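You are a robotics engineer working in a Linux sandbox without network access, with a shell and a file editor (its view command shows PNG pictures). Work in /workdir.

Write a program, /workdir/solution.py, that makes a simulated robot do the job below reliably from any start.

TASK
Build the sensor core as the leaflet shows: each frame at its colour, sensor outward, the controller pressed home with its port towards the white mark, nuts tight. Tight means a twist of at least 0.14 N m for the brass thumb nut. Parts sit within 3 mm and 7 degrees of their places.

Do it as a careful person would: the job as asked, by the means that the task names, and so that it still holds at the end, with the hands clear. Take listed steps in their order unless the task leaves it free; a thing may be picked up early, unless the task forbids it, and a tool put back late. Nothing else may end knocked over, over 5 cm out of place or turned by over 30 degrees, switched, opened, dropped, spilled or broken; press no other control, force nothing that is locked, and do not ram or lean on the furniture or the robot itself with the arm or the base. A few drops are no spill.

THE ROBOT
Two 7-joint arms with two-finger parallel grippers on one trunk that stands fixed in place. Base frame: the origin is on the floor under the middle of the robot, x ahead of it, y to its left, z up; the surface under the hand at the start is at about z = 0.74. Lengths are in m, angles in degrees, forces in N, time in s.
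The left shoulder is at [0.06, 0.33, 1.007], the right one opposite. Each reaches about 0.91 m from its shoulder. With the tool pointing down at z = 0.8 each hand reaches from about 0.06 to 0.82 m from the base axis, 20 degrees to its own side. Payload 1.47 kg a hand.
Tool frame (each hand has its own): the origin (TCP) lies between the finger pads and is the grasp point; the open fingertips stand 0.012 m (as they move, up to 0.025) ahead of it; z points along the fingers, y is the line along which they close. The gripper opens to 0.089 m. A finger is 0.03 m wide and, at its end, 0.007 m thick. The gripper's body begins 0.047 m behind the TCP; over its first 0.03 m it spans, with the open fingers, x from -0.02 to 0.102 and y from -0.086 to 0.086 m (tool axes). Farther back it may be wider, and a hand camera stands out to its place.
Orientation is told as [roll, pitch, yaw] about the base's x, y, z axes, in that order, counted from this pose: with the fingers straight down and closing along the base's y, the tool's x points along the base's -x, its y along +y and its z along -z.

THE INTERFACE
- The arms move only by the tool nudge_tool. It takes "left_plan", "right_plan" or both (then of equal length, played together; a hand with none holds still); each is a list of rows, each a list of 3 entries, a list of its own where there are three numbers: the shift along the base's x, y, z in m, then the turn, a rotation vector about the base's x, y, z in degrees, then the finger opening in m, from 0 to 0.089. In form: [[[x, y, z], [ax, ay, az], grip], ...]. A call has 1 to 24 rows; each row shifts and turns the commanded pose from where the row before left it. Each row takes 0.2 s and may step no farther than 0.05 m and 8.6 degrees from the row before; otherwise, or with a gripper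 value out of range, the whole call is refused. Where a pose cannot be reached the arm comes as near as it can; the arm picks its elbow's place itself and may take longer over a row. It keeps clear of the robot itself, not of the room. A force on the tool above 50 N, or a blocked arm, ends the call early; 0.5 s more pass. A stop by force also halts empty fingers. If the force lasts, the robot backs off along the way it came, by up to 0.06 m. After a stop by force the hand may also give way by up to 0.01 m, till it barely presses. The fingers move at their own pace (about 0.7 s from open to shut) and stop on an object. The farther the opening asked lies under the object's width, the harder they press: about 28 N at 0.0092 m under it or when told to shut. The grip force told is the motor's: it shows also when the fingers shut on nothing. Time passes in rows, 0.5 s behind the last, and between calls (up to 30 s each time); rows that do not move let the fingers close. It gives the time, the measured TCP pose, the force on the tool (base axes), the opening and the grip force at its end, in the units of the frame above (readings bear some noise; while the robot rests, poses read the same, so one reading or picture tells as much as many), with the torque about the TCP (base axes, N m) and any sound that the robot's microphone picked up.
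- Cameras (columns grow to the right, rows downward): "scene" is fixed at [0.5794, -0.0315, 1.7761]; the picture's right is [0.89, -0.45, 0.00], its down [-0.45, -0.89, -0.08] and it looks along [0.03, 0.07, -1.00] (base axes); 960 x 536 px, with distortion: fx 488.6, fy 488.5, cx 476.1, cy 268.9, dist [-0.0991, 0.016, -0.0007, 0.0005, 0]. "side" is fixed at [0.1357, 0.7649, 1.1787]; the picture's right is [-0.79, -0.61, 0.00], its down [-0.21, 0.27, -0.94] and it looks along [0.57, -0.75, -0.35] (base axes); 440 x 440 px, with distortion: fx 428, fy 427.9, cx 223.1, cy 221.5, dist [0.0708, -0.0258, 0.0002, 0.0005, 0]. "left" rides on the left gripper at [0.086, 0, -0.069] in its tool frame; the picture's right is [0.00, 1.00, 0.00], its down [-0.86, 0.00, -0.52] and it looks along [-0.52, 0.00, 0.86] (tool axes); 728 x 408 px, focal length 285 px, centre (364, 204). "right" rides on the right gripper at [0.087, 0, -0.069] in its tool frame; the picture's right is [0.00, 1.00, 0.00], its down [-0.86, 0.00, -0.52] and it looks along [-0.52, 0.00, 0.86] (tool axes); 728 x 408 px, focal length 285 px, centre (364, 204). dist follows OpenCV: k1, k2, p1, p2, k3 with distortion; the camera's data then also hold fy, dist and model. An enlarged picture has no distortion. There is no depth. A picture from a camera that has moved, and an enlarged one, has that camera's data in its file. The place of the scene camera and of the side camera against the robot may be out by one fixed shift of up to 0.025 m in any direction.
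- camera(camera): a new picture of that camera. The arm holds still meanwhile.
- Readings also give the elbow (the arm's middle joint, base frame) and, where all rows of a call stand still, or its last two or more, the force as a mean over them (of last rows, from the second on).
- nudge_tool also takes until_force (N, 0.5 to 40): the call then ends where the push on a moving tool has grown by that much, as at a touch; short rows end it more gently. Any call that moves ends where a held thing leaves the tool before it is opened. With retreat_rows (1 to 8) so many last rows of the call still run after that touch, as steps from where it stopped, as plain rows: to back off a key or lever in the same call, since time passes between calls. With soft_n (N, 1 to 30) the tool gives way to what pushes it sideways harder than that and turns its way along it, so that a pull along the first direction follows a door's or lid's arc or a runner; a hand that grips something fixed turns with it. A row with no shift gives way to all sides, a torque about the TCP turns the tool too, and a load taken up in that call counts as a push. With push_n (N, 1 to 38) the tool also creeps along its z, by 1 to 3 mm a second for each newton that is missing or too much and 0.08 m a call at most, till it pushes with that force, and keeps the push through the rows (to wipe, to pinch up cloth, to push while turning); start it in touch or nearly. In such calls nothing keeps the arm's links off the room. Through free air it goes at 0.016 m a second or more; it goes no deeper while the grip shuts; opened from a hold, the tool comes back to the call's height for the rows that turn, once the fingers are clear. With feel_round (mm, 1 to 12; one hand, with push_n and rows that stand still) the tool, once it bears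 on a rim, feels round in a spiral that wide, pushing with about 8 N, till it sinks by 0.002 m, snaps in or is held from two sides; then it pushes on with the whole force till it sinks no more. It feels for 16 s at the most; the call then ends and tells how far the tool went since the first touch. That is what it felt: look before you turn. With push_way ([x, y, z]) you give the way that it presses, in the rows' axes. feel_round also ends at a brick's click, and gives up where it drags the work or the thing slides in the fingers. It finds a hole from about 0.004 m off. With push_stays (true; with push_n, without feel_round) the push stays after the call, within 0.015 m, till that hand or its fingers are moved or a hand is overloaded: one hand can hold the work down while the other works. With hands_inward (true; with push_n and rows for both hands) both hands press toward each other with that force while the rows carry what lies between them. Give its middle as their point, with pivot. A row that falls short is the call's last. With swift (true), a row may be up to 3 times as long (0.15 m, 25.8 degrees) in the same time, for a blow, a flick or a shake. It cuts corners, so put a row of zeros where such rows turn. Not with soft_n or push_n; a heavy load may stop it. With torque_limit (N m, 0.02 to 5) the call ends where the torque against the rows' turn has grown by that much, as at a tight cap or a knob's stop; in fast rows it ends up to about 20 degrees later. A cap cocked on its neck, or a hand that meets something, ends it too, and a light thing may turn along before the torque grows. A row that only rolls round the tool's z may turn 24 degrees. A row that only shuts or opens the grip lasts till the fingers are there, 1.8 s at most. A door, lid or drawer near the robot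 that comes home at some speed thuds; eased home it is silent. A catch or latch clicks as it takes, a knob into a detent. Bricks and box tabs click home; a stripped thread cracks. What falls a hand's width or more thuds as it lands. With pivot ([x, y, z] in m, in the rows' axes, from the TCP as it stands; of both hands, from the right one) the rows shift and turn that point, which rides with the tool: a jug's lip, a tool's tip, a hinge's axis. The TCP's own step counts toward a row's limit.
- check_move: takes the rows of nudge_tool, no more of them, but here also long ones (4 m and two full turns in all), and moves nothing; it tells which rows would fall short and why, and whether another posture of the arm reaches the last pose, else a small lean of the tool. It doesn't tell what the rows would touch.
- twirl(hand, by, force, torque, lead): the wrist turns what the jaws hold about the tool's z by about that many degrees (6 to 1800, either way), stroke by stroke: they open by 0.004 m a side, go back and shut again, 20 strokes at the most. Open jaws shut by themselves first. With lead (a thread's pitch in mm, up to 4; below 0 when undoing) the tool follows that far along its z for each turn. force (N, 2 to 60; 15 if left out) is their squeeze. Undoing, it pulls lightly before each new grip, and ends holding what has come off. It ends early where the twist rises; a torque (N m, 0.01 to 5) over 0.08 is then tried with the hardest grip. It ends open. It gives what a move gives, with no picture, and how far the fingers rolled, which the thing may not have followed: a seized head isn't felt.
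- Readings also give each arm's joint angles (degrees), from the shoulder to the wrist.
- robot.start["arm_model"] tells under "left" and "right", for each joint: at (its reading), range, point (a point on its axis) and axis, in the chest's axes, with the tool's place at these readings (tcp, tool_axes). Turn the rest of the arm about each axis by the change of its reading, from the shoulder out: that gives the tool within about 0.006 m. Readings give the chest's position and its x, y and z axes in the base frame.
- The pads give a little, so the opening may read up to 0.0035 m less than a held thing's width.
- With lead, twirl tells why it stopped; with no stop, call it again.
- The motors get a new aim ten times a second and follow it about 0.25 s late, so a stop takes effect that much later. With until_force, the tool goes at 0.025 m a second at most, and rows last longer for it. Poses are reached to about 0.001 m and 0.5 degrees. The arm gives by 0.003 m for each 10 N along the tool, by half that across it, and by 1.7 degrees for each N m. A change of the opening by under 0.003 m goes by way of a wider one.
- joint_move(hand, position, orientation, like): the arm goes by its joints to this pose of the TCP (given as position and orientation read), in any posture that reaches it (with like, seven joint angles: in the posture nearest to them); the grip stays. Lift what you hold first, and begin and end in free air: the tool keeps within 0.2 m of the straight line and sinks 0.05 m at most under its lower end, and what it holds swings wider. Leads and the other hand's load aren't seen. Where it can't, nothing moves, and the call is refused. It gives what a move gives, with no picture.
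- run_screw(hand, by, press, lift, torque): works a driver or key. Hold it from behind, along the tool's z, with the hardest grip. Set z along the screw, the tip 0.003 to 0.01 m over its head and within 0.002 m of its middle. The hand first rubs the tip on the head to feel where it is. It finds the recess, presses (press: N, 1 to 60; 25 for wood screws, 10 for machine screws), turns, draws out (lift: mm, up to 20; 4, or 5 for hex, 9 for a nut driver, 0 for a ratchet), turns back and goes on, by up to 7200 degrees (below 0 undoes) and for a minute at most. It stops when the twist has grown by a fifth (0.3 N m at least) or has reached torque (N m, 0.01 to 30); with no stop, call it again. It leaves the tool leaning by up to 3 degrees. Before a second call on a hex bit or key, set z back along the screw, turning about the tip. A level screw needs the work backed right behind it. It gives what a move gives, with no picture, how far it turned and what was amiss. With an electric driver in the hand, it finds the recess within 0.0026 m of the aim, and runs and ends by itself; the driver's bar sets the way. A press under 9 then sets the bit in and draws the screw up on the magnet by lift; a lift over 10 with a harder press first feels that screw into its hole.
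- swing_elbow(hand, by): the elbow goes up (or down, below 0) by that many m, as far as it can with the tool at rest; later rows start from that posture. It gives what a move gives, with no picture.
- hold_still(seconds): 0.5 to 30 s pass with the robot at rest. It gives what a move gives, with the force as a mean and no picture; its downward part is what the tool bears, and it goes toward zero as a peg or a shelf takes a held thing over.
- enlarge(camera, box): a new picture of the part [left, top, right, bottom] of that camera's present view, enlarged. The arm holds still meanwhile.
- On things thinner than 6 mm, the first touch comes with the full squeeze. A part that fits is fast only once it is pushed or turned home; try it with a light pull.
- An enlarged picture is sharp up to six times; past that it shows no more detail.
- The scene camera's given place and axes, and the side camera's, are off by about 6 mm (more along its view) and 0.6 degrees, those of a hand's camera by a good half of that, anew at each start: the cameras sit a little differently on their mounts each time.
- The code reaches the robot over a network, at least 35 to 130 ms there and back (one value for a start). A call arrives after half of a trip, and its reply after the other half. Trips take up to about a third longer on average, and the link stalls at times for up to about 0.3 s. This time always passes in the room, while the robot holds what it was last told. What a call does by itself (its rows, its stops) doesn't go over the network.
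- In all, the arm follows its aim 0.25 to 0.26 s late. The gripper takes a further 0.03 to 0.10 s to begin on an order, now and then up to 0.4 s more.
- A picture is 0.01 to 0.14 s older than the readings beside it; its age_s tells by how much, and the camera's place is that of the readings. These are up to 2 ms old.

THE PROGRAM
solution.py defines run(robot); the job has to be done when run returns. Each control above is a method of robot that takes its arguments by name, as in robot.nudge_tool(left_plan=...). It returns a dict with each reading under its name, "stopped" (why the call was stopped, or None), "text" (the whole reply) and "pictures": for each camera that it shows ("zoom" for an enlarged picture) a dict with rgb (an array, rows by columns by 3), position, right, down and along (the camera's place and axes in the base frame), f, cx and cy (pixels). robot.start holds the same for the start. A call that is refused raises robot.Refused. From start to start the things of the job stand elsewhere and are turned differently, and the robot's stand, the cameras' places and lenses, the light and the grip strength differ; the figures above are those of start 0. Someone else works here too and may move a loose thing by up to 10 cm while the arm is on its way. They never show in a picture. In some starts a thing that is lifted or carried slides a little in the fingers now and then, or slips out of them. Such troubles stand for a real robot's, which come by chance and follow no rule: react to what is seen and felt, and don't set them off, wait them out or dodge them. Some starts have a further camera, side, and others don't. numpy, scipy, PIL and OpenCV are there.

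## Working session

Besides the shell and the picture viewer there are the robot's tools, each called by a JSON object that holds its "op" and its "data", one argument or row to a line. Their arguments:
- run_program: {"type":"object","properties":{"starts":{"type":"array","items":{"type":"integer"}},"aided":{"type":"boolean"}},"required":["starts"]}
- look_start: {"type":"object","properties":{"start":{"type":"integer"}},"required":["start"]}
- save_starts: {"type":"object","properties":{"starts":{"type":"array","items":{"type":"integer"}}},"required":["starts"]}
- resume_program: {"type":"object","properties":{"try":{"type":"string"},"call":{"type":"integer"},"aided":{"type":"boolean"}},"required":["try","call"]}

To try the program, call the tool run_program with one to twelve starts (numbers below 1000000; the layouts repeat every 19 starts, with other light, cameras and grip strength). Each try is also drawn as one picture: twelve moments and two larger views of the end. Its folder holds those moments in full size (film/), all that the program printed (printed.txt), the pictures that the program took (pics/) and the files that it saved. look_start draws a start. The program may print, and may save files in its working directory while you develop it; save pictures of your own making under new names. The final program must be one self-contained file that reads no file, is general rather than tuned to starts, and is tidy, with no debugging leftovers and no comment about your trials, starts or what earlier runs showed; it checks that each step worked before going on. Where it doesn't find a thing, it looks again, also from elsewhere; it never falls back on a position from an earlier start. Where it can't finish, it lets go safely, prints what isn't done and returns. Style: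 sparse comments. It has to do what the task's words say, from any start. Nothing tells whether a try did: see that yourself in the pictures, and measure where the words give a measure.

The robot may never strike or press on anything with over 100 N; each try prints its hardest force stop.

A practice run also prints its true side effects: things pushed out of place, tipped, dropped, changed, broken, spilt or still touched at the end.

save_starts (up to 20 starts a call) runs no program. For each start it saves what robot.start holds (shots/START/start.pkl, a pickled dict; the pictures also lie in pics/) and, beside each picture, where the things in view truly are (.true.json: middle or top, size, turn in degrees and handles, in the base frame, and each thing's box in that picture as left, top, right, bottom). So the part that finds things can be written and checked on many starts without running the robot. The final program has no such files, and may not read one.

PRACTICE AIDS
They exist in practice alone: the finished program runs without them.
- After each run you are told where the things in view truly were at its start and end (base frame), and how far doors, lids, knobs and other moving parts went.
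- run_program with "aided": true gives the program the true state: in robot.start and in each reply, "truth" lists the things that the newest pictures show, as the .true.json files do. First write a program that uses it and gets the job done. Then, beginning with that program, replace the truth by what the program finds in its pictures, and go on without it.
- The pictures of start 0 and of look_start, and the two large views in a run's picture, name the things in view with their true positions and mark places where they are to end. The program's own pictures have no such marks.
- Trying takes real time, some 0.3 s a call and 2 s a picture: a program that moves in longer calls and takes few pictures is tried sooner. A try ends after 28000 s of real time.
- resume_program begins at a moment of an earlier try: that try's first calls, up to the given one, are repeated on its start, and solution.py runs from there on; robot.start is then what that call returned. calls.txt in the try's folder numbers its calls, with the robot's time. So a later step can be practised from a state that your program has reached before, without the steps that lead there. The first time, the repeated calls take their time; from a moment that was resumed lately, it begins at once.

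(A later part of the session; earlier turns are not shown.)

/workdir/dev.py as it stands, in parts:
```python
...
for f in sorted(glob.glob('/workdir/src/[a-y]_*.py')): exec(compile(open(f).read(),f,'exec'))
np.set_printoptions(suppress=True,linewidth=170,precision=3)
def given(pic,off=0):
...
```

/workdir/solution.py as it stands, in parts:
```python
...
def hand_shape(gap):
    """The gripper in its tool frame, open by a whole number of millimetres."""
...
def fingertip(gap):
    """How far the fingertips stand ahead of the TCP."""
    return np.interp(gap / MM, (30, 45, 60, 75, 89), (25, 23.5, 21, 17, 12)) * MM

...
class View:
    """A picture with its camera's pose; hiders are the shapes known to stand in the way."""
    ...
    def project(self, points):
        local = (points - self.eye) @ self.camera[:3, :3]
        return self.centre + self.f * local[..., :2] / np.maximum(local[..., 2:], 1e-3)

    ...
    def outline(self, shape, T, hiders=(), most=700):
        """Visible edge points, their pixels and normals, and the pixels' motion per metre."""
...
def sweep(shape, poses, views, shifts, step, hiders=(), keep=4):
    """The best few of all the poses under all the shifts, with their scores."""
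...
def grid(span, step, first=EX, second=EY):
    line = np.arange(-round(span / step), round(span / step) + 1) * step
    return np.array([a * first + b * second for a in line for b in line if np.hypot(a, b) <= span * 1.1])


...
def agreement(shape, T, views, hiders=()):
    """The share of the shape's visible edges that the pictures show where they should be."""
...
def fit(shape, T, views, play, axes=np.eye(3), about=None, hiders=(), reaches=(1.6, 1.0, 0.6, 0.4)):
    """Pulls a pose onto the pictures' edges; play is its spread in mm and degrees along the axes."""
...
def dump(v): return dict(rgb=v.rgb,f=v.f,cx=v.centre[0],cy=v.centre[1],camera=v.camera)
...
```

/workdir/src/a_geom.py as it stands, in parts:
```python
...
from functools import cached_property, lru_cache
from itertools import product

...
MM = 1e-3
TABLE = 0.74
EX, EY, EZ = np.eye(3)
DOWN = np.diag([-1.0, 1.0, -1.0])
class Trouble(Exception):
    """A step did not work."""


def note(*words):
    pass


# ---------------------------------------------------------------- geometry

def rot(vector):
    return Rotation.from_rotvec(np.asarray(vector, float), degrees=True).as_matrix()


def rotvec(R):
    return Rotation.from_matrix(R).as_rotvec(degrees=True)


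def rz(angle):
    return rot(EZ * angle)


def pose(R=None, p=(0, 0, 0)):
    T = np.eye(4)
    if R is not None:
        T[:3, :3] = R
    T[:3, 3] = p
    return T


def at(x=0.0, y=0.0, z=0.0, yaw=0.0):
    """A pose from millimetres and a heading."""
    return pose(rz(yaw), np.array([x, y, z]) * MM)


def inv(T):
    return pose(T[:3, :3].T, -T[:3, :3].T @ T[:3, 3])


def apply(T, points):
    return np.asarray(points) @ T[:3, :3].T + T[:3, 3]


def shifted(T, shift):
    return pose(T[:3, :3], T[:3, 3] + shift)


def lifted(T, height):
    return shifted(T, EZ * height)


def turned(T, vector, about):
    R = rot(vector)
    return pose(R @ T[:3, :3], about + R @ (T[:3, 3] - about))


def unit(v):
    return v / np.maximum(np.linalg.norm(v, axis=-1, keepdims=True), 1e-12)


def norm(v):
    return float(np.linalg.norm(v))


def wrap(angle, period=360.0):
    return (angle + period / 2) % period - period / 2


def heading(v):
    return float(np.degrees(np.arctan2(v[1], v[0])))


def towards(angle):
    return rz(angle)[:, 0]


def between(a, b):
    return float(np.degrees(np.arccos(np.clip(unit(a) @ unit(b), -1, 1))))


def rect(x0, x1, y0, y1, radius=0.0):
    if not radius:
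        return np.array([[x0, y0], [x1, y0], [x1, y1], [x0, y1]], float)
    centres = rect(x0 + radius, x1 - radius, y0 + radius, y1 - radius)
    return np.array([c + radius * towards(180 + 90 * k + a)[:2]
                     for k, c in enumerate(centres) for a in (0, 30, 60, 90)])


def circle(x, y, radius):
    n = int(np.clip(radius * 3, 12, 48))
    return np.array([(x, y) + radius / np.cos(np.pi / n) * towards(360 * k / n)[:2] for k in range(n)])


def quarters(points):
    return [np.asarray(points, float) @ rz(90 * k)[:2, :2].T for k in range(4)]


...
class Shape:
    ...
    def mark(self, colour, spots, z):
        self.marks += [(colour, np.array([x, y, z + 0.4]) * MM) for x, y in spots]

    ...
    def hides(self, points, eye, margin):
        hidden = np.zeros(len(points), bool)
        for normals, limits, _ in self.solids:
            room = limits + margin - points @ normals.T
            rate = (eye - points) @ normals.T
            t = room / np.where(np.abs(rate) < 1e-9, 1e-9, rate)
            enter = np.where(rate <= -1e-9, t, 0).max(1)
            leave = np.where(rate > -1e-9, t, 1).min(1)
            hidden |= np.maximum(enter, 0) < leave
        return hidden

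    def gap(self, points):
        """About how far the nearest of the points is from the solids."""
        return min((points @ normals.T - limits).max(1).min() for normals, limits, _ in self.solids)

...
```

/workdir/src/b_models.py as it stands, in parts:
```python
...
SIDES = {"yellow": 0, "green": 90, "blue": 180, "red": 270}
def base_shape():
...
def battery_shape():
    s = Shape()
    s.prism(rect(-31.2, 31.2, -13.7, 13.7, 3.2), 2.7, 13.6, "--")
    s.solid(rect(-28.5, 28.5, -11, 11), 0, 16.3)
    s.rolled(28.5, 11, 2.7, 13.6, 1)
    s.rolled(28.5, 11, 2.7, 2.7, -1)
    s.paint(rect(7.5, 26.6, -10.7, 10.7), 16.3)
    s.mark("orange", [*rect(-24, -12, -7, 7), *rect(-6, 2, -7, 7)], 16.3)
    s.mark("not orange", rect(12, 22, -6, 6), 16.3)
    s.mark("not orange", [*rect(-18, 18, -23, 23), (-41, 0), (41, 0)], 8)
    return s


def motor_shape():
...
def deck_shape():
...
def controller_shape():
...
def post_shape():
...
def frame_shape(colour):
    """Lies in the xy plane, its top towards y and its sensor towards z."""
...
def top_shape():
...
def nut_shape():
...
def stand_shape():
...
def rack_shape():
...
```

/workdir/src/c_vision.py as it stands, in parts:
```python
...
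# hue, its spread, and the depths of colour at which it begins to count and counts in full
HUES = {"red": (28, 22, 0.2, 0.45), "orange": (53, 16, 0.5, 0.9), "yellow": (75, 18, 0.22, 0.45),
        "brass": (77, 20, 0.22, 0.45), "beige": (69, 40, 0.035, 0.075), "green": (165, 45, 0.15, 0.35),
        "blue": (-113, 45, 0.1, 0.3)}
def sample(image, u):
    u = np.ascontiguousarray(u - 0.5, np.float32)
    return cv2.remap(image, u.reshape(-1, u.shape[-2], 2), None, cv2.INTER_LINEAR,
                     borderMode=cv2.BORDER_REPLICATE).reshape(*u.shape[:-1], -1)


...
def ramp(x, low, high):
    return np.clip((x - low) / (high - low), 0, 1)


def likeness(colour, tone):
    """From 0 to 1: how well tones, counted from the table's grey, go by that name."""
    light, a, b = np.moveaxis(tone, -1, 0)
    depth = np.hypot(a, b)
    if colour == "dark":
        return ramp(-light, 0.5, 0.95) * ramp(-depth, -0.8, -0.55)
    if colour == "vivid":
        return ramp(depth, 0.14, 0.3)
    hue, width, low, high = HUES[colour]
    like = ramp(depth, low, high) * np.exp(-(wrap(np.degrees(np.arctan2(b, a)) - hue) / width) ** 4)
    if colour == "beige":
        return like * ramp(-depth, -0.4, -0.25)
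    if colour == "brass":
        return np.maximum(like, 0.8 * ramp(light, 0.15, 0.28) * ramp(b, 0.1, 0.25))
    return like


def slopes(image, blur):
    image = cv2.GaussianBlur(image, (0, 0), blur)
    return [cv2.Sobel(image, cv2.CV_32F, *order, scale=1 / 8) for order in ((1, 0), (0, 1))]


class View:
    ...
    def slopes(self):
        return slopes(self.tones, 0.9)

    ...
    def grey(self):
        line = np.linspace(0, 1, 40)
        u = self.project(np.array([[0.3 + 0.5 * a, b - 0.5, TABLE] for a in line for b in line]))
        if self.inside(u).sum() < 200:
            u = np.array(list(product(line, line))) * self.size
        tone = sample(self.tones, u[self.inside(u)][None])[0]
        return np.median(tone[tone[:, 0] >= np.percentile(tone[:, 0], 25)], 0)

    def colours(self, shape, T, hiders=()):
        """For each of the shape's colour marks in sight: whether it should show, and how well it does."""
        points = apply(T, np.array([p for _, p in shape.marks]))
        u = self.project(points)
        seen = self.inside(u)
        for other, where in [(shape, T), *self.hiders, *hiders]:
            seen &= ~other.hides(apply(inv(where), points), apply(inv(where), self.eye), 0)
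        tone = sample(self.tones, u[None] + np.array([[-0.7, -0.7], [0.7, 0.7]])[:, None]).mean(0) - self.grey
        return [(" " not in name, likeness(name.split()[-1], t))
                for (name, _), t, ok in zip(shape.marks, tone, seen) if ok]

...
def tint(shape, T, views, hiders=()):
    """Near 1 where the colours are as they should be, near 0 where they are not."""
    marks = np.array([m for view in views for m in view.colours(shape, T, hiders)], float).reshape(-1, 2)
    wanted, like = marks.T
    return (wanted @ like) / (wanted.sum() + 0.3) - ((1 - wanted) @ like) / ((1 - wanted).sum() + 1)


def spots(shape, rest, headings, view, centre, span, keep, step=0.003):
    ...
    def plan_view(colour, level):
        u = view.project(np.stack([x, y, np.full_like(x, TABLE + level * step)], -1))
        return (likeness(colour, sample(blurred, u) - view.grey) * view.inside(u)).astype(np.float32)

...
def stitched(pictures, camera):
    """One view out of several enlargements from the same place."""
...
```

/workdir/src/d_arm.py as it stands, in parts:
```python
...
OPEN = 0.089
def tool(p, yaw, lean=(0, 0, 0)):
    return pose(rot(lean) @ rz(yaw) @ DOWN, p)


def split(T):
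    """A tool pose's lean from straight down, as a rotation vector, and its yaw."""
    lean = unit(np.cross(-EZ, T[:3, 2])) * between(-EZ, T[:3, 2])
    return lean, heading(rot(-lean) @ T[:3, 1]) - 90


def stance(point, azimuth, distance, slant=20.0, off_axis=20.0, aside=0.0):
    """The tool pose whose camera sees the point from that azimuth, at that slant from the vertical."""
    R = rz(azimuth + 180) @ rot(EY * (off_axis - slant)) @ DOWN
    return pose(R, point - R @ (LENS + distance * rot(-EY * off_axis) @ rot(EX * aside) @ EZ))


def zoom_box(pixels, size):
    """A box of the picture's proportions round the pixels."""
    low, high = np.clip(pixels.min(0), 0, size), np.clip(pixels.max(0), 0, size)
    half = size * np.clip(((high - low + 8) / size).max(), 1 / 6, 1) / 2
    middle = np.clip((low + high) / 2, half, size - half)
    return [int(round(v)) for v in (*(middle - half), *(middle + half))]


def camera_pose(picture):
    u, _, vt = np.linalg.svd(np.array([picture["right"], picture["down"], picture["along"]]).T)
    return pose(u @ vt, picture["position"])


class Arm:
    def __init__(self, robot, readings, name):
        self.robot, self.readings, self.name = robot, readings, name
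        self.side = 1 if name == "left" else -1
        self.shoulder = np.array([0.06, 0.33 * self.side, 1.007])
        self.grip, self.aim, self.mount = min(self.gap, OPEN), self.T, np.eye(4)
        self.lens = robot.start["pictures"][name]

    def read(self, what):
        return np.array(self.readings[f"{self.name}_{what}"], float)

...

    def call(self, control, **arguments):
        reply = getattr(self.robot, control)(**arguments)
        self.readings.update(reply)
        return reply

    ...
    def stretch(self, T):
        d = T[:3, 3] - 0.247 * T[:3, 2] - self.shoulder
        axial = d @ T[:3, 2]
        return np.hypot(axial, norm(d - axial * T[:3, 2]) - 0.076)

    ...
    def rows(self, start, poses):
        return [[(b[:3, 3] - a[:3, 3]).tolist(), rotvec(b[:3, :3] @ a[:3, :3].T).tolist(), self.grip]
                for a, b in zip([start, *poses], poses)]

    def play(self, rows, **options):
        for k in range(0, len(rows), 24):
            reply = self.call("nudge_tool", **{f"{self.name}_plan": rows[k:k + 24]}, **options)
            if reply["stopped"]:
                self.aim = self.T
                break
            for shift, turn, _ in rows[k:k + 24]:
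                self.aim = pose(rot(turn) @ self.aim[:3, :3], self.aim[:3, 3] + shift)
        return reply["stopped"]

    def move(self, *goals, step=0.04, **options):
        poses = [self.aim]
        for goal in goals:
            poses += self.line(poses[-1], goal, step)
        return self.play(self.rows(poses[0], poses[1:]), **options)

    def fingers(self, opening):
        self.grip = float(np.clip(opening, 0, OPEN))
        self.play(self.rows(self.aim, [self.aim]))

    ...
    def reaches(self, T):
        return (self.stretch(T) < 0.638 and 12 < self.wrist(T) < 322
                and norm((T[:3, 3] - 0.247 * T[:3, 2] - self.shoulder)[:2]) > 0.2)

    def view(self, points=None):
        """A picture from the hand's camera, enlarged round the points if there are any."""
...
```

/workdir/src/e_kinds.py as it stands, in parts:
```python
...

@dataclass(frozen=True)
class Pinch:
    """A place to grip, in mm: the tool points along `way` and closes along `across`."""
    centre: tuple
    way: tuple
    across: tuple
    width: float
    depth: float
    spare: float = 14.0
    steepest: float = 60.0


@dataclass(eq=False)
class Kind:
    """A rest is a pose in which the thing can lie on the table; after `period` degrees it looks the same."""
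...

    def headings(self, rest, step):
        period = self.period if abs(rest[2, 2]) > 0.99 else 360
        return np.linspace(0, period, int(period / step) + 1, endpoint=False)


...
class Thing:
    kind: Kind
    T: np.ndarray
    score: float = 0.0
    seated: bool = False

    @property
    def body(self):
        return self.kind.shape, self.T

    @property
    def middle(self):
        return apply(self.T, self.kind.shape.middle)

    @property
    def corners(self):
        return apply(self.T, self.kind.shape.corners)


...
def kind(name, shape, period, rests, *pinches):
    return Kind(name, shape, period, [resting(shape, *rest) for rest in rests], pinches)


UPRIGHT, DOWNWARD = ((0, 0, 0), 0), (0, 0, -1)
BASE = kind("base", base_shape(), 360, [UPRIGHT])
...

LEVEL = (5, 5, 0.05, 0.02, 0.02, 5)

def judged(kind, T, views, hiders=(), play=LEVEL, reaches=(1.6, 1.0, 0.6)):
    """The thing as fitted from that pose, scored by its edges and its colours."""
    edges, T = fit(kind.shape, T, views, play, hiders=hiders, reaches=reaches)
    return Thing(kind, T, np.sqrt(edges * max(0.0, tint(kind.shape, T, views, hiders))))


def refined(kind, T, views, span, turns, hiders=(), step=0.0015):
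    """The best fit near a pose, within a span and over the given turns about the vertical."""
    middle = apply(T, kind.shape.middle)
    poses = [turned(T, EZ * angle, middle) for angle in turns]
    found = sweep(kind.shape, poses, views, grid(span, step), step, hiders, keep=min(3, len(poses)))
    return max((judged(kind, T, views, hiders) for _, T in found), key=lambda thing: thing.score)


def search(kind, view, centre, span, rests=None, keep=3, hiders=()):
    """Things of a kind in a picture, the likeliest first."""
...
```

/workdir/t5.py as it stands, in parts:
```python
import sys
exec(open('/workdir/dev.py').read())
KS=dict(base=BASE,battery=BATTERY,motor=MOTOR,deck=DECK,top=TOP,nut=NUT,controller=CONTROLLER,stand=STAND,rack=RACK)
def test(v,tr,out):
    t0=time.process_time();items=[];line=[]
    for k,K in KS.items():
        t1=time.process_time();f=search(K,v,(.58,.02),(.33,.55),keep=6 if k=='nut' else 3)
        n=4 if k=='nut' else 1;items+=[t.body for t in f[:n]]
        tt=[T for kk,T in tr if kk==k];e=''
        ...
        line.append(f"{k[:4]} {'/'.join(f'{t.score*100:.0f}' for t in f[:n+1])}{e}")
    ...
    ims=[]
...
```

View /workdir/v/a.png

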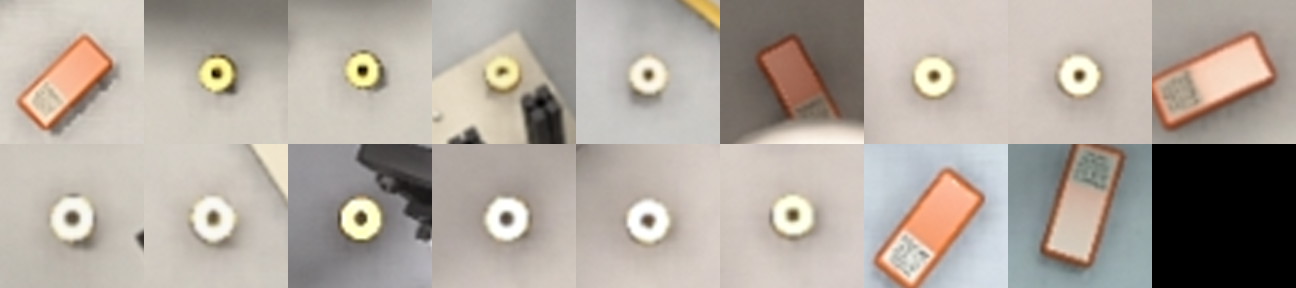

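```bash
cd /workdir && python3 - <<'E'
s=open('/workdir/src/c_vision.py').read()
a=s.index('def likeness');b=s.index('def slopes(image')
s=s[:a]+'''def likeness(colour, tone, grey):
    """From 0 to 1: how well the tones go by that name, where the table has that grey."""
    light, a, b = np.moveaxis(tone - grey, -1, 0)
    depth = np.hypot(a, b)
    if colour == "dark":
        return ramp(-light, 0.5, 0.95) * ramp(-depth, -0.8, -0.55)
    if colour == "vivid":
        return ramp(depth, 0.14, 0.3)
    hue, width, low, high = HUES[colour]
    like = ramp(depth, low, high) * np.exp(-(wrap(np.degrees(np.arctan2(b, a)) - hue) / width) ** 4)
    if colour == "beige":
        return like * ramp(-depth, -0.4, -0.25)
    if colour == "brass":
        glare = ramp(tone[..., 0] + tone[..., 2] / 3, 5.5, 5.56) * ramp(light, 0.05, 0.15)
        return np.maximum(like, 0.85 * glare)
    return like


'''+s[b:]
s=s.replace('"orange": (53, 16, 0.5, 0.9)','"orange": (49, 18, 0.12, 0.3)').replace('"brass": (77, 20, 0.22, 0.45)','"brass": (81, 23, 0.16, 0.33)')
s=s.replace("[:, None]).mean(0) - self.grey","[:, None]).mean(0)").replace("likeness(name.split()[-1], t))","likeness(name.split()[-1], t, self.grey))")
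s=s.replace("likeness(colour, sample(blurred, u) - view.grey)","likeness(colour, sample(blurred, u), view.grey)")
open('/workdir/src/c_vision.py','w').write(s)
s=open('/workdir/src/b_models.py').read()
s=s.replace('''    s.mark("not orange", rect(12, 22, -6, 6), 16.3)''','''    s.mark("orange", [*rect(-20, 20, -12.6, 12.6), (-30, 0)], 15.5)
    s.mark("not orange", rect(12, 22, -6, 6), 16.3)''')
open('/workdir/src/b_models.py','w').write(s)

s=open('/workdir/src/e_kinds.py').read()
a=s.index('@dataclass(frozen=True)');b=s.index('@dataclass(eq=False)\nclass Kind')
s=s[:a]+'''@dataclass(frozen=True)
class Pinch:
    """A place to grip, in mm: the fingers close along `across` with their tips `depth` past the centre."""
    centre: tuple
    across: tuple
    width: float
    depth: float


'''+s[b:]
a=s.index('UPRIGHT, DOWNWARD');b=s.index('LEVEL = ')
s=s[:a]+'''def all_round(height, width, depth, step):
    return [Pinch((0, 0, height), tuple(towards(a)), width, depth) for a in range(0, 180, step)]


X, Y, Z = (1, 0, 0), (0, 1, 0), (0, 0, 1)
UPRIGHT, RAISED, FLIPPED = ((0, 0, 0), 0), ((0, 0, 0), 8), ((180, 0, 0), 0)
BASE = kind("base", base_shape(), 360, [UPRIGHT], Pinch((-38.5, 0, 33), X, 6.8, 9), Pinch((38.5, 0, 33), X, 6.8, 9))
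BATTERY = kind("battery", battery_shape(), 360, [UPRIGHT], Pinch((0, 0, 10.5), Y, 27.4, 5))
MOTOR = kind("motor", motor_shape(), 180, [UPRIGHT], *all_round(13, 34.8, 6, 90))
DECK = kind("deck", deck_shape(), 360, [((0, 0, 0), 10), UPRIGHT],
            Pinch((0, 0, 7), Y, 29, 3.5), Pinch((0, 0, 0.8), Y, 44, 3))
CONTROLLER = kind("controller", controller_shape(), 360, [UPRIGHT], Pinch((0, 0, 8.8), Y, 29.1, 3))
POSTS = kind("post", post_shape(), 90, [RAISED], *all_round(70, 17.8, 10, 90))
FRAMES = {colour: kind(f"{colour} frame", frame_shape(colour), 360, [((90, 0, 0), 4.3)], Pinch((0, 37.3, 0), Z, 2, 10))
          for colour in SIDES}
TOP = kind("top frame", top_shape(), 90, [UPRIGHT], *all_round(19, 22, 9, 45))
NUT = kind("nut", nut_shape(), 1, [UPRIGHT, RAISED, FLIPPED, ((48, 0, 0), 0), ((90, 0, 0), 0)], *all_round(8, 22, 4, 15))
STAND = kind("stand", stand_shape(), 360, [UPRIGHT])
RACK = kind("rack", rack_shape(), 180, [UPRIGHT])

'''+s[b:]
open('/workdir/src/e_kinds.py','w').write(s)
E
python3 t5.py | cut -c1-200
```

```text
base 91 e2/-1 | batt 86/51 e5/-1 | moto 80/45 e5/-0 | deck 92/66 e7/-0 | top 75/26 e5/-0 | nut 90/90/90/80/59 | cont 67/35 | stan 78/53 | rack 70/52 10s
base 83 e13/-0 | batt 72/35 e15/0 | moto 66/43 e12/1 | deck 90/60 e14/-0 | top 76/28 e12/-0 | nut 86/85/69/37/29 | cont 70/33 | stan 73/56 | rack 67/62 9s
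base 91 e19/0 | batt 80/21 e21/1 | moto 76/46 e18/-0 | deck 89/64 e20/0 | top 78/26 e19/1 | nut 85/83/83/67/25 | cont 77/45 | stan 68/60 | rack 74/48 9s
0 base 75 e13/1 | batt 77/33 e11/-2 | moto 82/52 e17/1 | deck 86/86 e7/0 | top 67/25 e15/1 | nut 88/77/70/67/49 | cont 68/36 | stan 71/39 | rack 57/46 10s
1 base 75 e14/-0 | batt 73/27 e15/-0 | moto 65/41 e12/0 | deck 83/60 e14/-0 | top 71/26 e12/-0 | nut 71/62/31/27/15 | cont 62/33 | stan 69/53 | rack 55/52 10s
2 base 82 e2/-1 | batt 81/31 e6/-0 | moto 74/45 e6/0 | deck 82/65 e7/-0 | top 72/26 e5/-0 | nut 88/86/85/80/59 | cont 62/40 | stan 76/54 | rack 65/52 9s
3 base 75 e19/0 | batt 80/32 e17/0 | moto 75/38 e17/1 | deck 81/64 e14/-0 | top 24/21 e607/-10 | nut 82/79/75/72/42 | cont 60/40 | stan 66/52 | rack 58/32 8s
4 base 81 e19/0 | batt 61/26 e21/1 | moto 68/45 e18/-0 | deck 73/57 e20/1 | top 73/24 e19/1 | nut 83/82/77/54/50 | cont 71/39 | stan 63/58 | rack 63/47 11s
5 base 75 e16/0 | batt 78/24 e16/0 | moto 69/34 e11/1 | deck 83/65 e16/0 | top 31/27 e589/14 | nut 88/86/80/74/51 | cont 69/29 | stan 71/55 | rack 69/41 10s
6 base 73 e7/0 | batt 64/33 e10/-0 | moto 76/43 e7/-1 | deck 82/65 e9/-0 | top 63/26 e5/-0 | nut 89/88/87/8 | cont 74/40 | stan 61/58 | rack 69/31 8s
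7 base 68 e11/-1 | batt 75/40 e25/-2 | moto 72/47 e16/1 | deck 81/57 e19/-1 | top 64/30 e6/-0 | nut 84/72/68/62/51 | cont 69/34 | stan 57/56 | rack 62/29 6s
8 base 76 e7/0 | batt 74/53 e3/-0 | moto 66/39 e11/-1 | deck 81/81 e3/0 | top 33/25 e200/-16 | nut 88/84/84/28/22 | cont 68/34 | stan 57/55 | rack 49/42 6s
9 base 69 e5/-0 | batt 75/32 e2/-0 | moto 71/49 e6/2 | deck 84/62 e9/0 | top 65/27 e2/-0 | nut 88/81/78/54/52 | cont 68/33 | stan 63/46 | rack 35/34 6s
10 base 74 e16/-0 | batt 80/34 e13/-0 | moto 75/47 e15/-0 | deck 80/61 e15/-1 | top 60/26 e20/-0 | nut 88/82/82/37/0 | cont 69/37 | stan 69/44 | rack 48/23 7s
11 base 30/16 e13/-1 | batt 46/40 e20/-5 | moto 69/45 e15/-2 | deck 77/58 e17/-1 | top 67/24 e18/-1 | nut 82/82/81/81/40 | cont 72/36 | stan 55/54 | rack 58/37 7s
12 base 83 e22/0 | batt 30/29 e314/84 | moto 66/42 e21/-3 | deck 74/53 e20/1 | top 58/30 e25/-0 | nut 81/65/48/37 | cont 70/39 | stan 73/38 | rack 52/42 6s
13 base 15/12 e259/-12 | batt 76/26 e19/-0 | moto 74/45 e17/0 | deck 77/59 e17/1 | top 74/28 e14/0 | nut 90/86/81/80/48 | cont 71/38 | stan 68/62 | rack 49/37 8s
14 base 76 e22/1 | batt 78/29 e25/-1 | moto 70/45 e21/-0 | deck 82/61 e32/0 | top 59/30 e19/0 | nut 84/66/45/29/27 | cont 68/36 | stan 48/40 | rack 56/43 7s
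15 base 77 e11/0 | batt 69/51 e11/0 | moto 70/44 e12/1 | deck 85/62 e15/-0 | top 59/26 e11/-0 | nut 66/35/20/18/17 | cont 65/34 | stan 50/39 | rack 65/38 7s
16 base 78 e11/0 | batt 72/23 e9/-2 | moto 67/44 e14/-0 | deck 84/66 e16/1 | top 67/28 e11/1 | nut 87/86/85/85/42 | cont 34/33 | stan 66/55 | rack 72/53 7s
17 base 92 e11/-1 | batt 70/25 e14/-2 | moto 52/38 e206/-23 | deck 80/60 e15/-0 | top 66/28 e9/-0 | nut 87/84/84/80/32 | cont 71/29 | stan 46/36 | rack 56/43 7s
18 base 72 e15/0 | batt 78/32 e21/2 | moto 44/35 e158/33 | deck 86/65 e23/1 | top 59/24 e12/1 | nut 87/84/82/81/50 | cont 63/27 | stan 74/54 | rack 64/36 7s
```

```bash
cd /workdir && python3 - <<'E'
s=open('/workdir/src/a_geom.py').read()
s=s.replace('''        hidden = np.zeros(len(points), bool)
        for normals''','''        hidden = np.zeros(len(points), bool)
        if not (np.linalg.norm(np.cross(unit(points - eye), self.middle - eye), axis=1) < self.radius + margin).any():
            return hidden
        for normals''')
s=s.replace('''def note(*words):
    pass


''','')
open('/workdir/src/a_geom.py','w').write(s)
s=open('/workdir/src/d_arm.py').read()
s=s.replace('''        self.lens = robot.start["pictures"][name]
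''','''        self.lens = robot.start["pictures"][name]
        self.load = self.held = self.pinch = None
''')
s=s.replace("12 < self.wrist(T) < 322","25 < self.wrist(T) < 318")
s=s.replace('''            if reply["stopped"]:
                self.aim = self.T
''','''            if reply["stopped"]:
                note("stop", self.name, reply["stopped"], self.force)  #dbg
                self.aim = self.T
''')
s=s.replace('''    def call(self''','''    @property
    def force(self):
        return self.read("ft_force")

    def call(self''')
s=s.replace('''    def fingers(self''','''    def miss(self, goal, point):
        """The shift of a point in the tool frame, and the turn, that are left to reach the goal."""
        return apply(goal, point) - apply(self.T, point), rotvec(goal[:3, :3] @ self.T[:3, :3].T)

    def steer(self, shift, turn, point, count=1, **options):
        """Shifts that point and turns about it; turns finer than the arm can make are left out."""
        turn = np.clip(np.where(np.abs(turn) > 0.3, 0.8 * turn, 0), -5, 5)
        lever = self.T[:3, :3] @ point
        shift = shift + lever - rot(turn) @ lever
        count = max(count, int(norm(shift) / 0.02) + 1)
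        return self.play([[(shift / count).tolist(), (turn / count).tolist(), self.grip]] * count, **options)

    def settle(self, goal, point=np.zeros(3), within=0.7 * MM):
        for _ in range(6):
            shift, turn = self.miss(goal, point)
            if np.abs(shift).max() < within and np.abs(turn).max() < 0.45:
                return
            self.steer(0.8 * shift, turn, point)

    def fingers(self''')
open('/workdir/src/d_arm.py','w').write(s)

s=open('/workdir/src/e_kinds.py').read()
s=s.replace('''    score: float = 0.0
    seated: bool = False
''','''    score: float = 0.0
    measured: bool = False
    seated: bool = False
''')
s=s.replace("LEVEL = (5, 5, 0.05, 0.02, 0.02, 5)","LEVEL, FREE = (5, 5, 0.05, 0.02, 0.02, 5), (4, 4, 4, 5, 5, 5)")
s=s.replace('''def refined(kind, T, views, span, turns, hiders=(), step=0.0015):''','''def refined(kind, T, views, span, turns, hiders=(), play=LEVEL, step=0.0015):''')
s=s.replace("(judged(kind, T, views, hiders) for _, T in found)","(judged(kind, T, views, hiders, play) for _, T in found)")
s+='''

@dataclass(frozen=True, eq=False)
class Step:
    """A part's seat in the core, how far above it the fit begins (mm), and the tool's greatest lean there."""
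    kind: Kind
    seat: np.ndarray
    entry: float
    lean: float

    def seats(self):
        return [self.seat @ at(yaw=a) for a in range(0, 360, max(15, int(self.kind.period)))]


RODS = quarters([ROD, ROD])
STEPS = [
    Step(BATTERY, at(0, -19, PLATE), 3.3, 20),
    Step(MOTOR, at(0, 19.5, PLATE), 3.3, 20),
    Step(DECK, at(0, 0, SUPPORT), 5.7, 16),
    Step(CONTROLLER, at(0, 0, SUPPORT + 4.6), 5.5, 8),
    *(Step(POSTS, at(x, y, PLATE), ROD_TIP - PLATE, 50) for x, y in RODS),
    *(Step(FRAMES[colour], at(yaw=SIDES[colour] + 90) @ at(0, -ROD, PLATE + 41.5) @ pose(rot(EX * 90)), 72.5, 50)
      for colour in ("blue", "green", "red", "yellow")),
    Step(TOP, at(0, 0, PLATE + POST), ROD_TIP - PLATE - POST, 20),
    *(Step(NUT, at(x, y, PLATE + POST + 3), ROD_TIP - PLATE - POST - 3, 6) for x, y in RODS),
]
'''
open('/workdir/src/e_kinds.py','w').write(s)
E
cat > src/f_bench.py <<'E'

# ---------------------------------------------------------------- finding things

AREA = (0.58, 0.02), (0.33, 0.55)
WANTED = {BASE: 1, STAND: 1, RACK: 1, TOP: 1, DECK: 1, BATTERY: 1, MOTOR: 1, CONTROLLER: 1, NUT: 4}


def ball(middle, radius):
    return middle + np.vstack([np.eye(3), -np.eye(3)]) * radius


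def around(points, margin):
    return np.vstack([points + shift for shift in ball(0, margin)])


class Bench:
    """What lies where, and how the arms get about among it."""

    def __init__(self, robot):
        readings = dict(robot.start)
        self.robot, self.arms = robot, [Arm(robot, readings, name) for name in ("left", "right")]
        self.things, self.phantoms, self.core, self.scene_shift = [], [], None, np.zeros(3)

    def other(self, arm):
        return self.arms[arm is self.arms[0]]

    def nearest(self, point):
        return min(self.arms, key=lambda arm: norm(arm.shoulder - point))

    def loose(self, kind):
        return [thing for thing in self.things if thing.kind is kind and not thing.seated]

    def near(self, point, reach, *but):
        return [thing.body for thing in self.things
                if thing not in but and norm(thing.middle - point) < reach + thing.kind.shape.radius]

    def clearance(self, points, *but):
        """How near the points come to any thing, up to 30 mm."""
        least = 0.03
        for thing in self.things:
            close = points[np.linalg.norm(points - thing.middle, axis=1) < thing.kind.shape.radius + least]
            if thing not in but and len(close):
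                least = min(least, thing.kind.shape.gap(apply(inv(thing.T), close)))
        return least

    def above_all(self, arm, T):
        """The pose raised till the hand and its load pass over everything."""
        tops = [thing.corners[:, 2].max() for thing in self.things if thing is not arm.load]
        points = apply(T, arm.hand[0].corners)
        if arm.load:
            points = np.vstack([points, apply(T @ arm.held, arm.load.kind.shape.corners)])
        return lifted(T, max(0, max([TABLE + ROD_TIP * MM, *tops]) + 0.022 - points[:, 2].min()))

    def rise(self, arm):
        top = self.above_all(arm, arm.aim)
        if top[2, 3] - arm.aim[2, 3] > 0.003:
            arm.move(top, step=0.015 if arm.load else 0.03)

    def travel(self, arm, goal):
        """Up, across and carefully down."""
        self.rise(arm)
        over = self.above_all(arm, goal)
        line = arm.line(arm.aim, over, 0.025 if arm.load else 0.035)
        stopped = arm.play(arm.rows(arm.aim, [self.above_all(arm, T) for T in line]))
        if not stopped and over[2, 3] - goal[2, 3] > 0.003:
            stopped = arm.move(goal, step=0.01, until_force=8)
        shift, turn = arm.miss(goal, np.zeros(3))
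        if stopped or norm(shift) > 0.012 or norm(turn) > 3:
            note("short", shift * 1e3, turn, arm.read("joint angles"), arm.wrist(goal), arm.stretch(goal))  #dbg
            arm.aim = arm.T
            raise Trouble(f"the {arm.name} hand did not get there")

    def park(self, arm):
        home = tool((0.28, 0.44, 1.02), 150) if arm.side > 0 else tool((0.29, -0.33, 1.02), -110)
        if norm(arm.T[:3, 3] - home[:3, 3]) > 0.02:
            self.travel(arm, home)

    def look(self, arm, point, wrists, distance, slant, zoom=None, **style):
        """A view of the point with the first of these windings of the wrist that the arm can take."""
        for more, wrist in product((0, 12, 24), wrists):
            T = stance(point, heading(arm.shoulder - point) + arm.side * wrist, distance, slant + more, **style)
            if arm.reaches(T) and arm.reaches(self.above_all(arm, T)):
                self.travel(arm, self.above_all(arm, T))
                return arm.view(zoom)
        raise Trouble(f"the {arm.name} hand cannot look there")

    def overview(self):
        for arm in self.arms:
            self.park(arm)
        picture = self.robot.start["pictures"]["scene"]
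        whole = View(picture, shifted(camera_pose(picture), self.scene_shift))
        tiles = []
        for (x0, x1), (y0, y1) in product(((0.24, 0.62), (0.53, 0.91)), ((-0.56, -0.12), (-0.2, 0.24), (0.16, 0.6))):
            box = zoom_box(whole.project(np.c_[rect(x0, x1, y0, y1), [TABLE] * 4]), whole.size)
            tiles.append(self.robot.enlarge(camera="scene", box=box)["pictures"]["zoom"])
        keep("overview", tiles=tiles)  #dbg
        return stitched(tiles, whole.camera)

    def lookouts(self):
        """Views of the whole table: from above, and then from either hand."""
        yield self.overview(), *AREA
        for wrists, x, y in product(((50, 70), (300, 280)), (0.68, 0.44), (-0.12, -0.34, 0.12, 0.36)):
            point = np.array([x, y, TABLE])
            arm = self.nearest(point)
            self.park(self.other(arm))
            yield self.look(arm, point, wrists, 0.36, 22, ball(point, 0.17)), point[:2], 0.17

    def is_new(self, thing, *but):
        """Whether a sighting is neither a thing that is known already nor a part of one."""
        for other in self.things + self.phantoms:
            if other in but:
                continue
            if other.kind is thing.kind and norm(other.middle - thing.middle) < 0.016:
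                return False
            shape = other.kind.shape
            inside = np.abs(apply(inv(other.T), thing.middle) - shape.middle) < shape.corners.max(0) - shape.middle
            if other in self.things and not other.measured and other.kind is not STAND and inside[:2].all():
                return False
        return True

    def notice(self, kind, view, centre, span, rests=None):
        missing = WANTED.get(kind, 4 if kind is POSTS else 1) - sum(thing.kind is kind for thing in self.things)
        for thing in search(kind, view, centre, span, rests, keep=2 * missing + 2):
            if missing and thing.score > 0.4 and self.is_new(thing):
                note("noticed", thing)  #dbg
                self.things.append(thing)
                missing -= 1

    def review(self, view, point, *but):
        """Corrects the places of the things near a point that were only seen from afar."""
        for thing in self.things:
            if not thing.measured and thing not in but and norm(thing.middle - point) < 0.13 + thing.kind.shape.radius:
                better = refined(thing.kind, thing.T, [view], 0.015, (-2, 0, 2), self.near(thing.middle, 0.06, thing))
                if better.score > 0.5:
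                    thing.T, thing.measured = better.T, True

    def locate(self, thing):
        """Measures a thing from two sides, also if it has moved a little; tells whether it is there."""
        kind, arm = thing.kind, self.nearest(thing.middle)
        self.park(self.other(arm))
        wide = self.look(arm, thing.middle, (55, 40, 75), 0.3, 24, ball(thing.middle, kind.shape.radius + 0.11))
        self.review(wide, thing.middle, thing)
        hiders = self.near(thing.middle, 0.1, thing)
        turns = [a + b for a in (0, 180)[:1 + (kind.period == 360)] for b in (-4, 0, 4)]
        guesses = [refined(kind, thing.T, [wide], 0.02, turns, hiders)]
        if kind is NUT:
            guesses += search(kind, wide, thing.middle, 0.02, kind.rests, 1, hiders)
        if max(guess.score for guess in guesses) < 0.55:
            guesses += search(kind, wide, thing.middle, 0.13, kind.rests, 3, self.near(thing.middle, 0.2, thing))
        guesses = sorted((g for g in guesses if g.score > 0.25 and self.is_new(g, thing)), key=lambda g: -g.score)
        snap("wide", [wide], guesses[:1], [thing])  #dbg
        if not guesses:
            return False
        middle = guesses[0].middle
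        hiders = self.near(middle, 0.1, thing)
        close = self.look(arm, middle, (140, 120, 300, 312), 0.26, 24, around(guesses[0].corners, 0.015))
        best = max((refined(kind, guess.T, [wide, close], 0.006, turns[1::3], hiders, FREE)
                    for guess in guesses[:5] if norm(guess.middle - middle) < 0.02), key=lambda g: g.score)
        note("located", best, "from", guesses[:3], "was", thing)  #dbg
        snap("close", [wide, close], [best])  #dbg
        if best.score < 0.45:
            return False
        thing.T, thing.score, thing.measured = levelled(best), best.score, True
        return True

    def find(self, kind):
        """A loose thing of that kind, measured from close by."""
        lookouts = self.lookouts()
        while True:
            for thing in sorted(self.loose(kind), key=lambda thing: -thing.score):
                if self.locate(thing):
                    return thing
                self.things.remove(thing)
                self.phantoms.append(thing)
            lookout = next(lookouts, None)
            if lookout is None:
                self.phantoms = []
                raise Lost(f"the {kind.name} is nowhere to be seen")
            self.notice(kind, *lookout, kind.rests)

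    def move_core(self, T):
        change = T @ inv(self.core.T)
        for thing in self.things:
            if thing.seated:
                thing.T = change @ thing.T

    def calibrate(self, arm):
        """Finds how the hand's camera really sits, and where the base really is."""
        self.park(self.other(arm))
        for attempt in range(3):
            core, middle = self.core, self.core.middle - EZ * 0.025
            wide = self.look(arm, middle, (55 + 15 * attempt, 40), 0.36, 22, ball(middle, 0.2))
            guesses = [refined(BASE, core.T, [wide], 0.035, (-3, 0, 3), step=0.002)]
            if guesses[0].score < 0.5:
                guesses += search(BASE, wide, middle, 0.14)
            guess = max(guesses, key=lambda g: g.score)
            middle, views = guess.middle - EZ * 0.025, []
            for wrist, distance, slant, off_axis, aside in ((45, 0.27, 14, 24, 22), (95, 0.36, 38, 22, -18),
                                                            (160, 0.27, 12, 12, 0), (230, 0.3, 20, 26, 20),
                                                            (280, 0.28, 30, 12, -22), (310, 0.38, 36, 24, 0)):
                wrists = [wrist + (a if wrist > 180 else -a) for a in (0, 20, 40, 60, 80)] + [50, 305]
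                views.append(self.look(arm, middle, wrists, distance, slant, around(guess.corners, 0.008),
                                       off_axis=off_axis, aside=aside))
            change, T = calibrate(BASE.shape, guess.T, views)
            scores = [agreement(BASE.shape, T, [view]) for view in views]
            note("calibrated", arm.name, change, T, np.round(scores, 2))  #dbg
            snap("calib", views, [Thing(BASE, T)])  #dbg
            self.move_core(T)
            if min(scores) > 0.45:
                arm.mount = arm.mount @ change
                return
        raise Trouble(f"the {arm.name} camera does not agree with itself")

    def survey(self):
        """Finds the base and all that is in plain sight, and makes sure of the cameras."""
        for view, centre, span in self.lookouts():
            for kind in WANTED:
                self.notice(kind, view, centre, span)
            if all(self.loose(kind) for kind in (BASE, STAND, RACK)):
                break
        else:
            raise Lost("the base, the posts or the frames are nowhere to be seen")
        (self.core,), (stand,), (rack,) = (self.loose(kind) for kind in (BASE, STAND, RACK))
        self.core.seated = self.core.measured = True
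        self.things += [Thing(POSTS, stand.T @ at(24, y, 8), 0.6) for y in (72, 24, -24, -72)]
        slots = [rack.T @ at(0, y, 45.8) @ pose(rot(EX * 90)) for y in (-66, -22, 22, 66)]
        self.things += [Thing(kind, T, 0.6) for kind, T in zip(FRAMES.values(), slots)]
        snap("survey", [view], self.things)  #dbg
        seen, arm = self.core.T, self.nearest(self.core.middle)
        self.calibrate(arm)
        shift = (self.core.T - seen)[:3, 3] * (1, 1, 0)
        if norm(shift) < 0.035:
            self.scene_shift = shift
            for thing in self.things:
                if thing is not self.core:
                    thing.T = shifted(thing.T, shift)
        return arm

    def sort_frames(self):
        """Tells which frame stands in which slot of the rack."""
        frames = [thing for thing in self.things if thing.kind in FRAMES.values()]
        middle = np.mean([frame.middle for frame in frames], 0)
        arm = self.nearest(middle)
        self.park(self.other(arm))
        views = [self.look(arm, middle, wrists, 0.34, 28, ball(middle, 0.12)) for wrists in ((45, 60), (110, 90, 300))]
        (rack,) = self.loose(RACK)
        change = refined(RACK, rack.T, views, 0.02, (-2, 0, 2), [frame.body for frame in frames]).T @ inv(rack.T)
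        for thing in (rack, *frames):
            thing.T = change @ thing.T
        tints = []
        for frame in frames:
            hiders = self.near(middle, 0.1, frame)
            poses = [frame.T, turned(frame.T, EZ * 180, frame.middle)]
            frame.T = fit(frame.kind.shape, sweep(frame.kind.shape, poses, views, grid(0.006, 0.001), 0.001, hiders, 1)[0][1],
                          views, FREE, hiders=hiders)[1]
            tints.append({kind: tint(kind.shape, frame.T, views, hiders) for kind in FRAMES.values()})
        order = max(permutations(FRAMES.values()), key=lambda kinds: sum(t[k] for t, k in zip(tints, kinds)))
        for frame, kind in zip(frames, order):
            frame.kind, frame.measured = kind, True
        note("frames", frames, [np.round(list(t.values()), 2) for t in tints])  #dbg
        snap("frames", views, [*frames, rack])  #dbg
E
cat > src/g_hands.py <<'E'

# ---------------------------------------------------------------- handling things

SPARE, RELEASE = 14 * MM, 8 * MM


@dataclass(eq=False)
class Grasp:
    """`held` is the thing's pose in the tool frame."""
    arm: Arm
    pinch: Pinch
    held: np.ndarray
    cost: float


def lean_of(T):
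    return between(T[:3, 2], -EZ)


def upturn(kind, T):
    """By how many degrees a thing is tipped from the way it should stand."""
    return between(T[2, :3], kind.rests[0][2, :3])


def hand_points(T, opening):
    points = apply(T, hand_shape(round(opening / MM)).skin)
    return points[points[:, 2] < TABLE + 0.16]


class Handler(Bench):
    """Picks things up and puts them down."""

    def __init__(self, robot):
        super().__init__(robot)
        self.tried = []

    def in_reach(self, arm, T, height):
        return arm.reaches(T) and arm.reaches(lifted(T, height))

    def grasps(self, thing):
        """The ways in which a hand can reach round the thing as it lies."""
        for pinch, flip, lean in product(thing.kind.pinches, (1, -1), (0, 10, -10, 20, -20, 30, -30, 45, -45, 60, -60)):
            y = flip * thing.T[:3, :3] @ pinch.across
            if abs(y[2]) > 0.15:
                continue
            z = rot(y * lean) @ unit(y * y[2] - EZ)
            x = np.cross(y, z)
            for share, aside in product((1, 0.55), (0, 5, -5, 10, -10)):
                tips = apply(thing.T, np.array(pinch.centre) * MM) + (z * pinch.depth * share + x * aside) * MM
                T = pose(np.c_[x, y, z], tips - z * fingertip(pinch.width * MM))
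                if apply(T, hand_shape(round(pinch.width)).corners)[:, 2].min() < TABLE + 0.0015:
                    continue
                cost = abs(lean) + 40 * (1 - share) + 2 * abs(aside) + 8 * (pinch is thing.kind.pinches[-1] and thing.kind is DECK)
                for arm in self.arms:
                    if self.in_reach(arm, T, 0.13):
                        yield Grasp(arm, pinch, inv(T) @ thing.T, cost + 40 * arm.stretch(T))

    def room(self, thing, grasp):
        """The open hand's distance from the other things, or -1 if it would be on the thing itself."""
        T, opening = thing.T @ inv(grasp.held), grasp.pinch.width * MM + SPARE
        points = hand_points(T, opening)
        if thing.kind.shape.gap(apply(inv(thing.T), points)) < 0.001:
            return -1
        return self.clearance(points, thing)

    def target(self, arm, thing, pinch, held, step):
        """The best of the part's like seats for a hand that holds it so, with its cost; or None."""
        options = []
        for seat in step.seats():
            T = self.core.T @ seat @ inv(held)
            lean = lean_of(T)
            if lean < step.lean + 1 and self.in_reach(arm, T, 0.135):
                options.append((2 * lean + abs(arm.wrist(T) - 170) / 30 + 40 * arm.stretch(T), seat, T))
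        for cost, seat, T in sorted(options, key=lambda option: option[0]):
            if self.clearance(hand_points(T, pinch.width * MM + RELEASE), thing) > 0.001:
                return cost, seat
        return None

    def laying(self, kind, pinch, held):
        """The best way to lay down a thing held so: the cost, and the tool's pose over the origin."""
        options, hand = [], hand_shape(round(pinch.width))
        upright = np.degrees(np.arctan2(*(held[:3, :3] @ kind.rests[0][2, :3])[[0, 2]] * (1, -1)))
        for lean in (*range(-30, 66, 5), np.clip(upright, -30, 65)):
            T = pose(rot(-EY * lean) @ DOWN)
            part = T @ held
            low = apply(part, kind.shape.corners)[:, 2].min()
            fall = max(0, low + 0.0015 - apply(T, hand.corners)[:, 2].min())
            off, rest = min(((between(part[2, :3], rest[2, :3]), rest) for rest in kind.stable), key=lambda o: o[0])
            if fall < 0.004 and off < kind.tipping(rest):
                cost = abs(lean) / 2 + 2 * off + 8000 * fall + 3 * upturn(kind, rest)
                options.append((cost, shifted(T, (*-apply(part, kind.shape.middle)[:2], TABLE + fall - low))))
        return min(options, key=lambda option: option[0], default=None)

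    def choose(self, thing, step):
        """A grasp that takes the thing to its seat, or else to where it can be gripped anew."""
        grasps, best = sorted(self.grasps(thing), key=lambda grasp: grasp.cost), (np.inf, None)
        for direct in (True, False):
            for grasp in grasps:
                if grasp.cost + (0 if direct else 100) >= best[0]:
                    break
                onward = (self.target(grasp.arm, thing, grasp.pinch, grasp.held, step) if direct
                          else self.laying(thing.kind, grasp.pinch, grasp.held))
                if onward is None:
                    continue
                cost = grasp.cost + onward[0] + (0 if direct else 100)
                cost += 25 * sum(np.abs(grasp.held - held).max() < 0.1 for held in self.tried)
                if cost < best[0] and (room := self.room(thing, grasp)) > 0.0015:
                    best = min(best, (cost + 4000 * max(0, 0.008 - room), grasp), key=lambda option: option[0])
        if best[1] is None:
            raise Trouble(f"the {thing.kind.name} cannot be gripped where it lies")
        note("grasp", best[1].arm.name, round(best[0]), best[1].pinch, thing.T @ inv(best[1].held), len(grasps))  #dbg
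        self.tried.append(best[1].held)
        return best[1]

    def pick(self, thing, grasp):
        arm, pinch = grasp.arm, grasp.pinch
        self.park(self.other(arm))
        self.rise(arm)
        arm.fingers(pinch.width * MM + SPARE)
        self.travel(arm, self.above_all(arm, thing.T @ inv(grasp.held)))
        view = arm.view(around(thing.corners, 0.008))
        now = judged(thing.kind, thing.T, [view], self.near(thing.middle, 0.1, thing), (1, 1, 0.05, 0.02, 0.02, 0.5))
        note("before pick", now, (now.middle - thing.middle) * 1e3)  #dbg
        snap("pick", [view], [now])  #dbg
        if now.score < 0.25:
            raise Trouble(f"the {thing.kind.name} is no longer where it was")
        thing.T = now.T
        goal, tips = thing.T @ inv(grasp.held), EZ * fingertip(pinch.width * MM)
        over = thing.corners[:, 2].max() + 0.006 - apply(goal, arm.hand[0].corners)[:, 2].min()
        over = min(over, 0.03)
        stopped = arm.move(lifted(goal, over), step=0.01, until_force=8)
        if not stopped:
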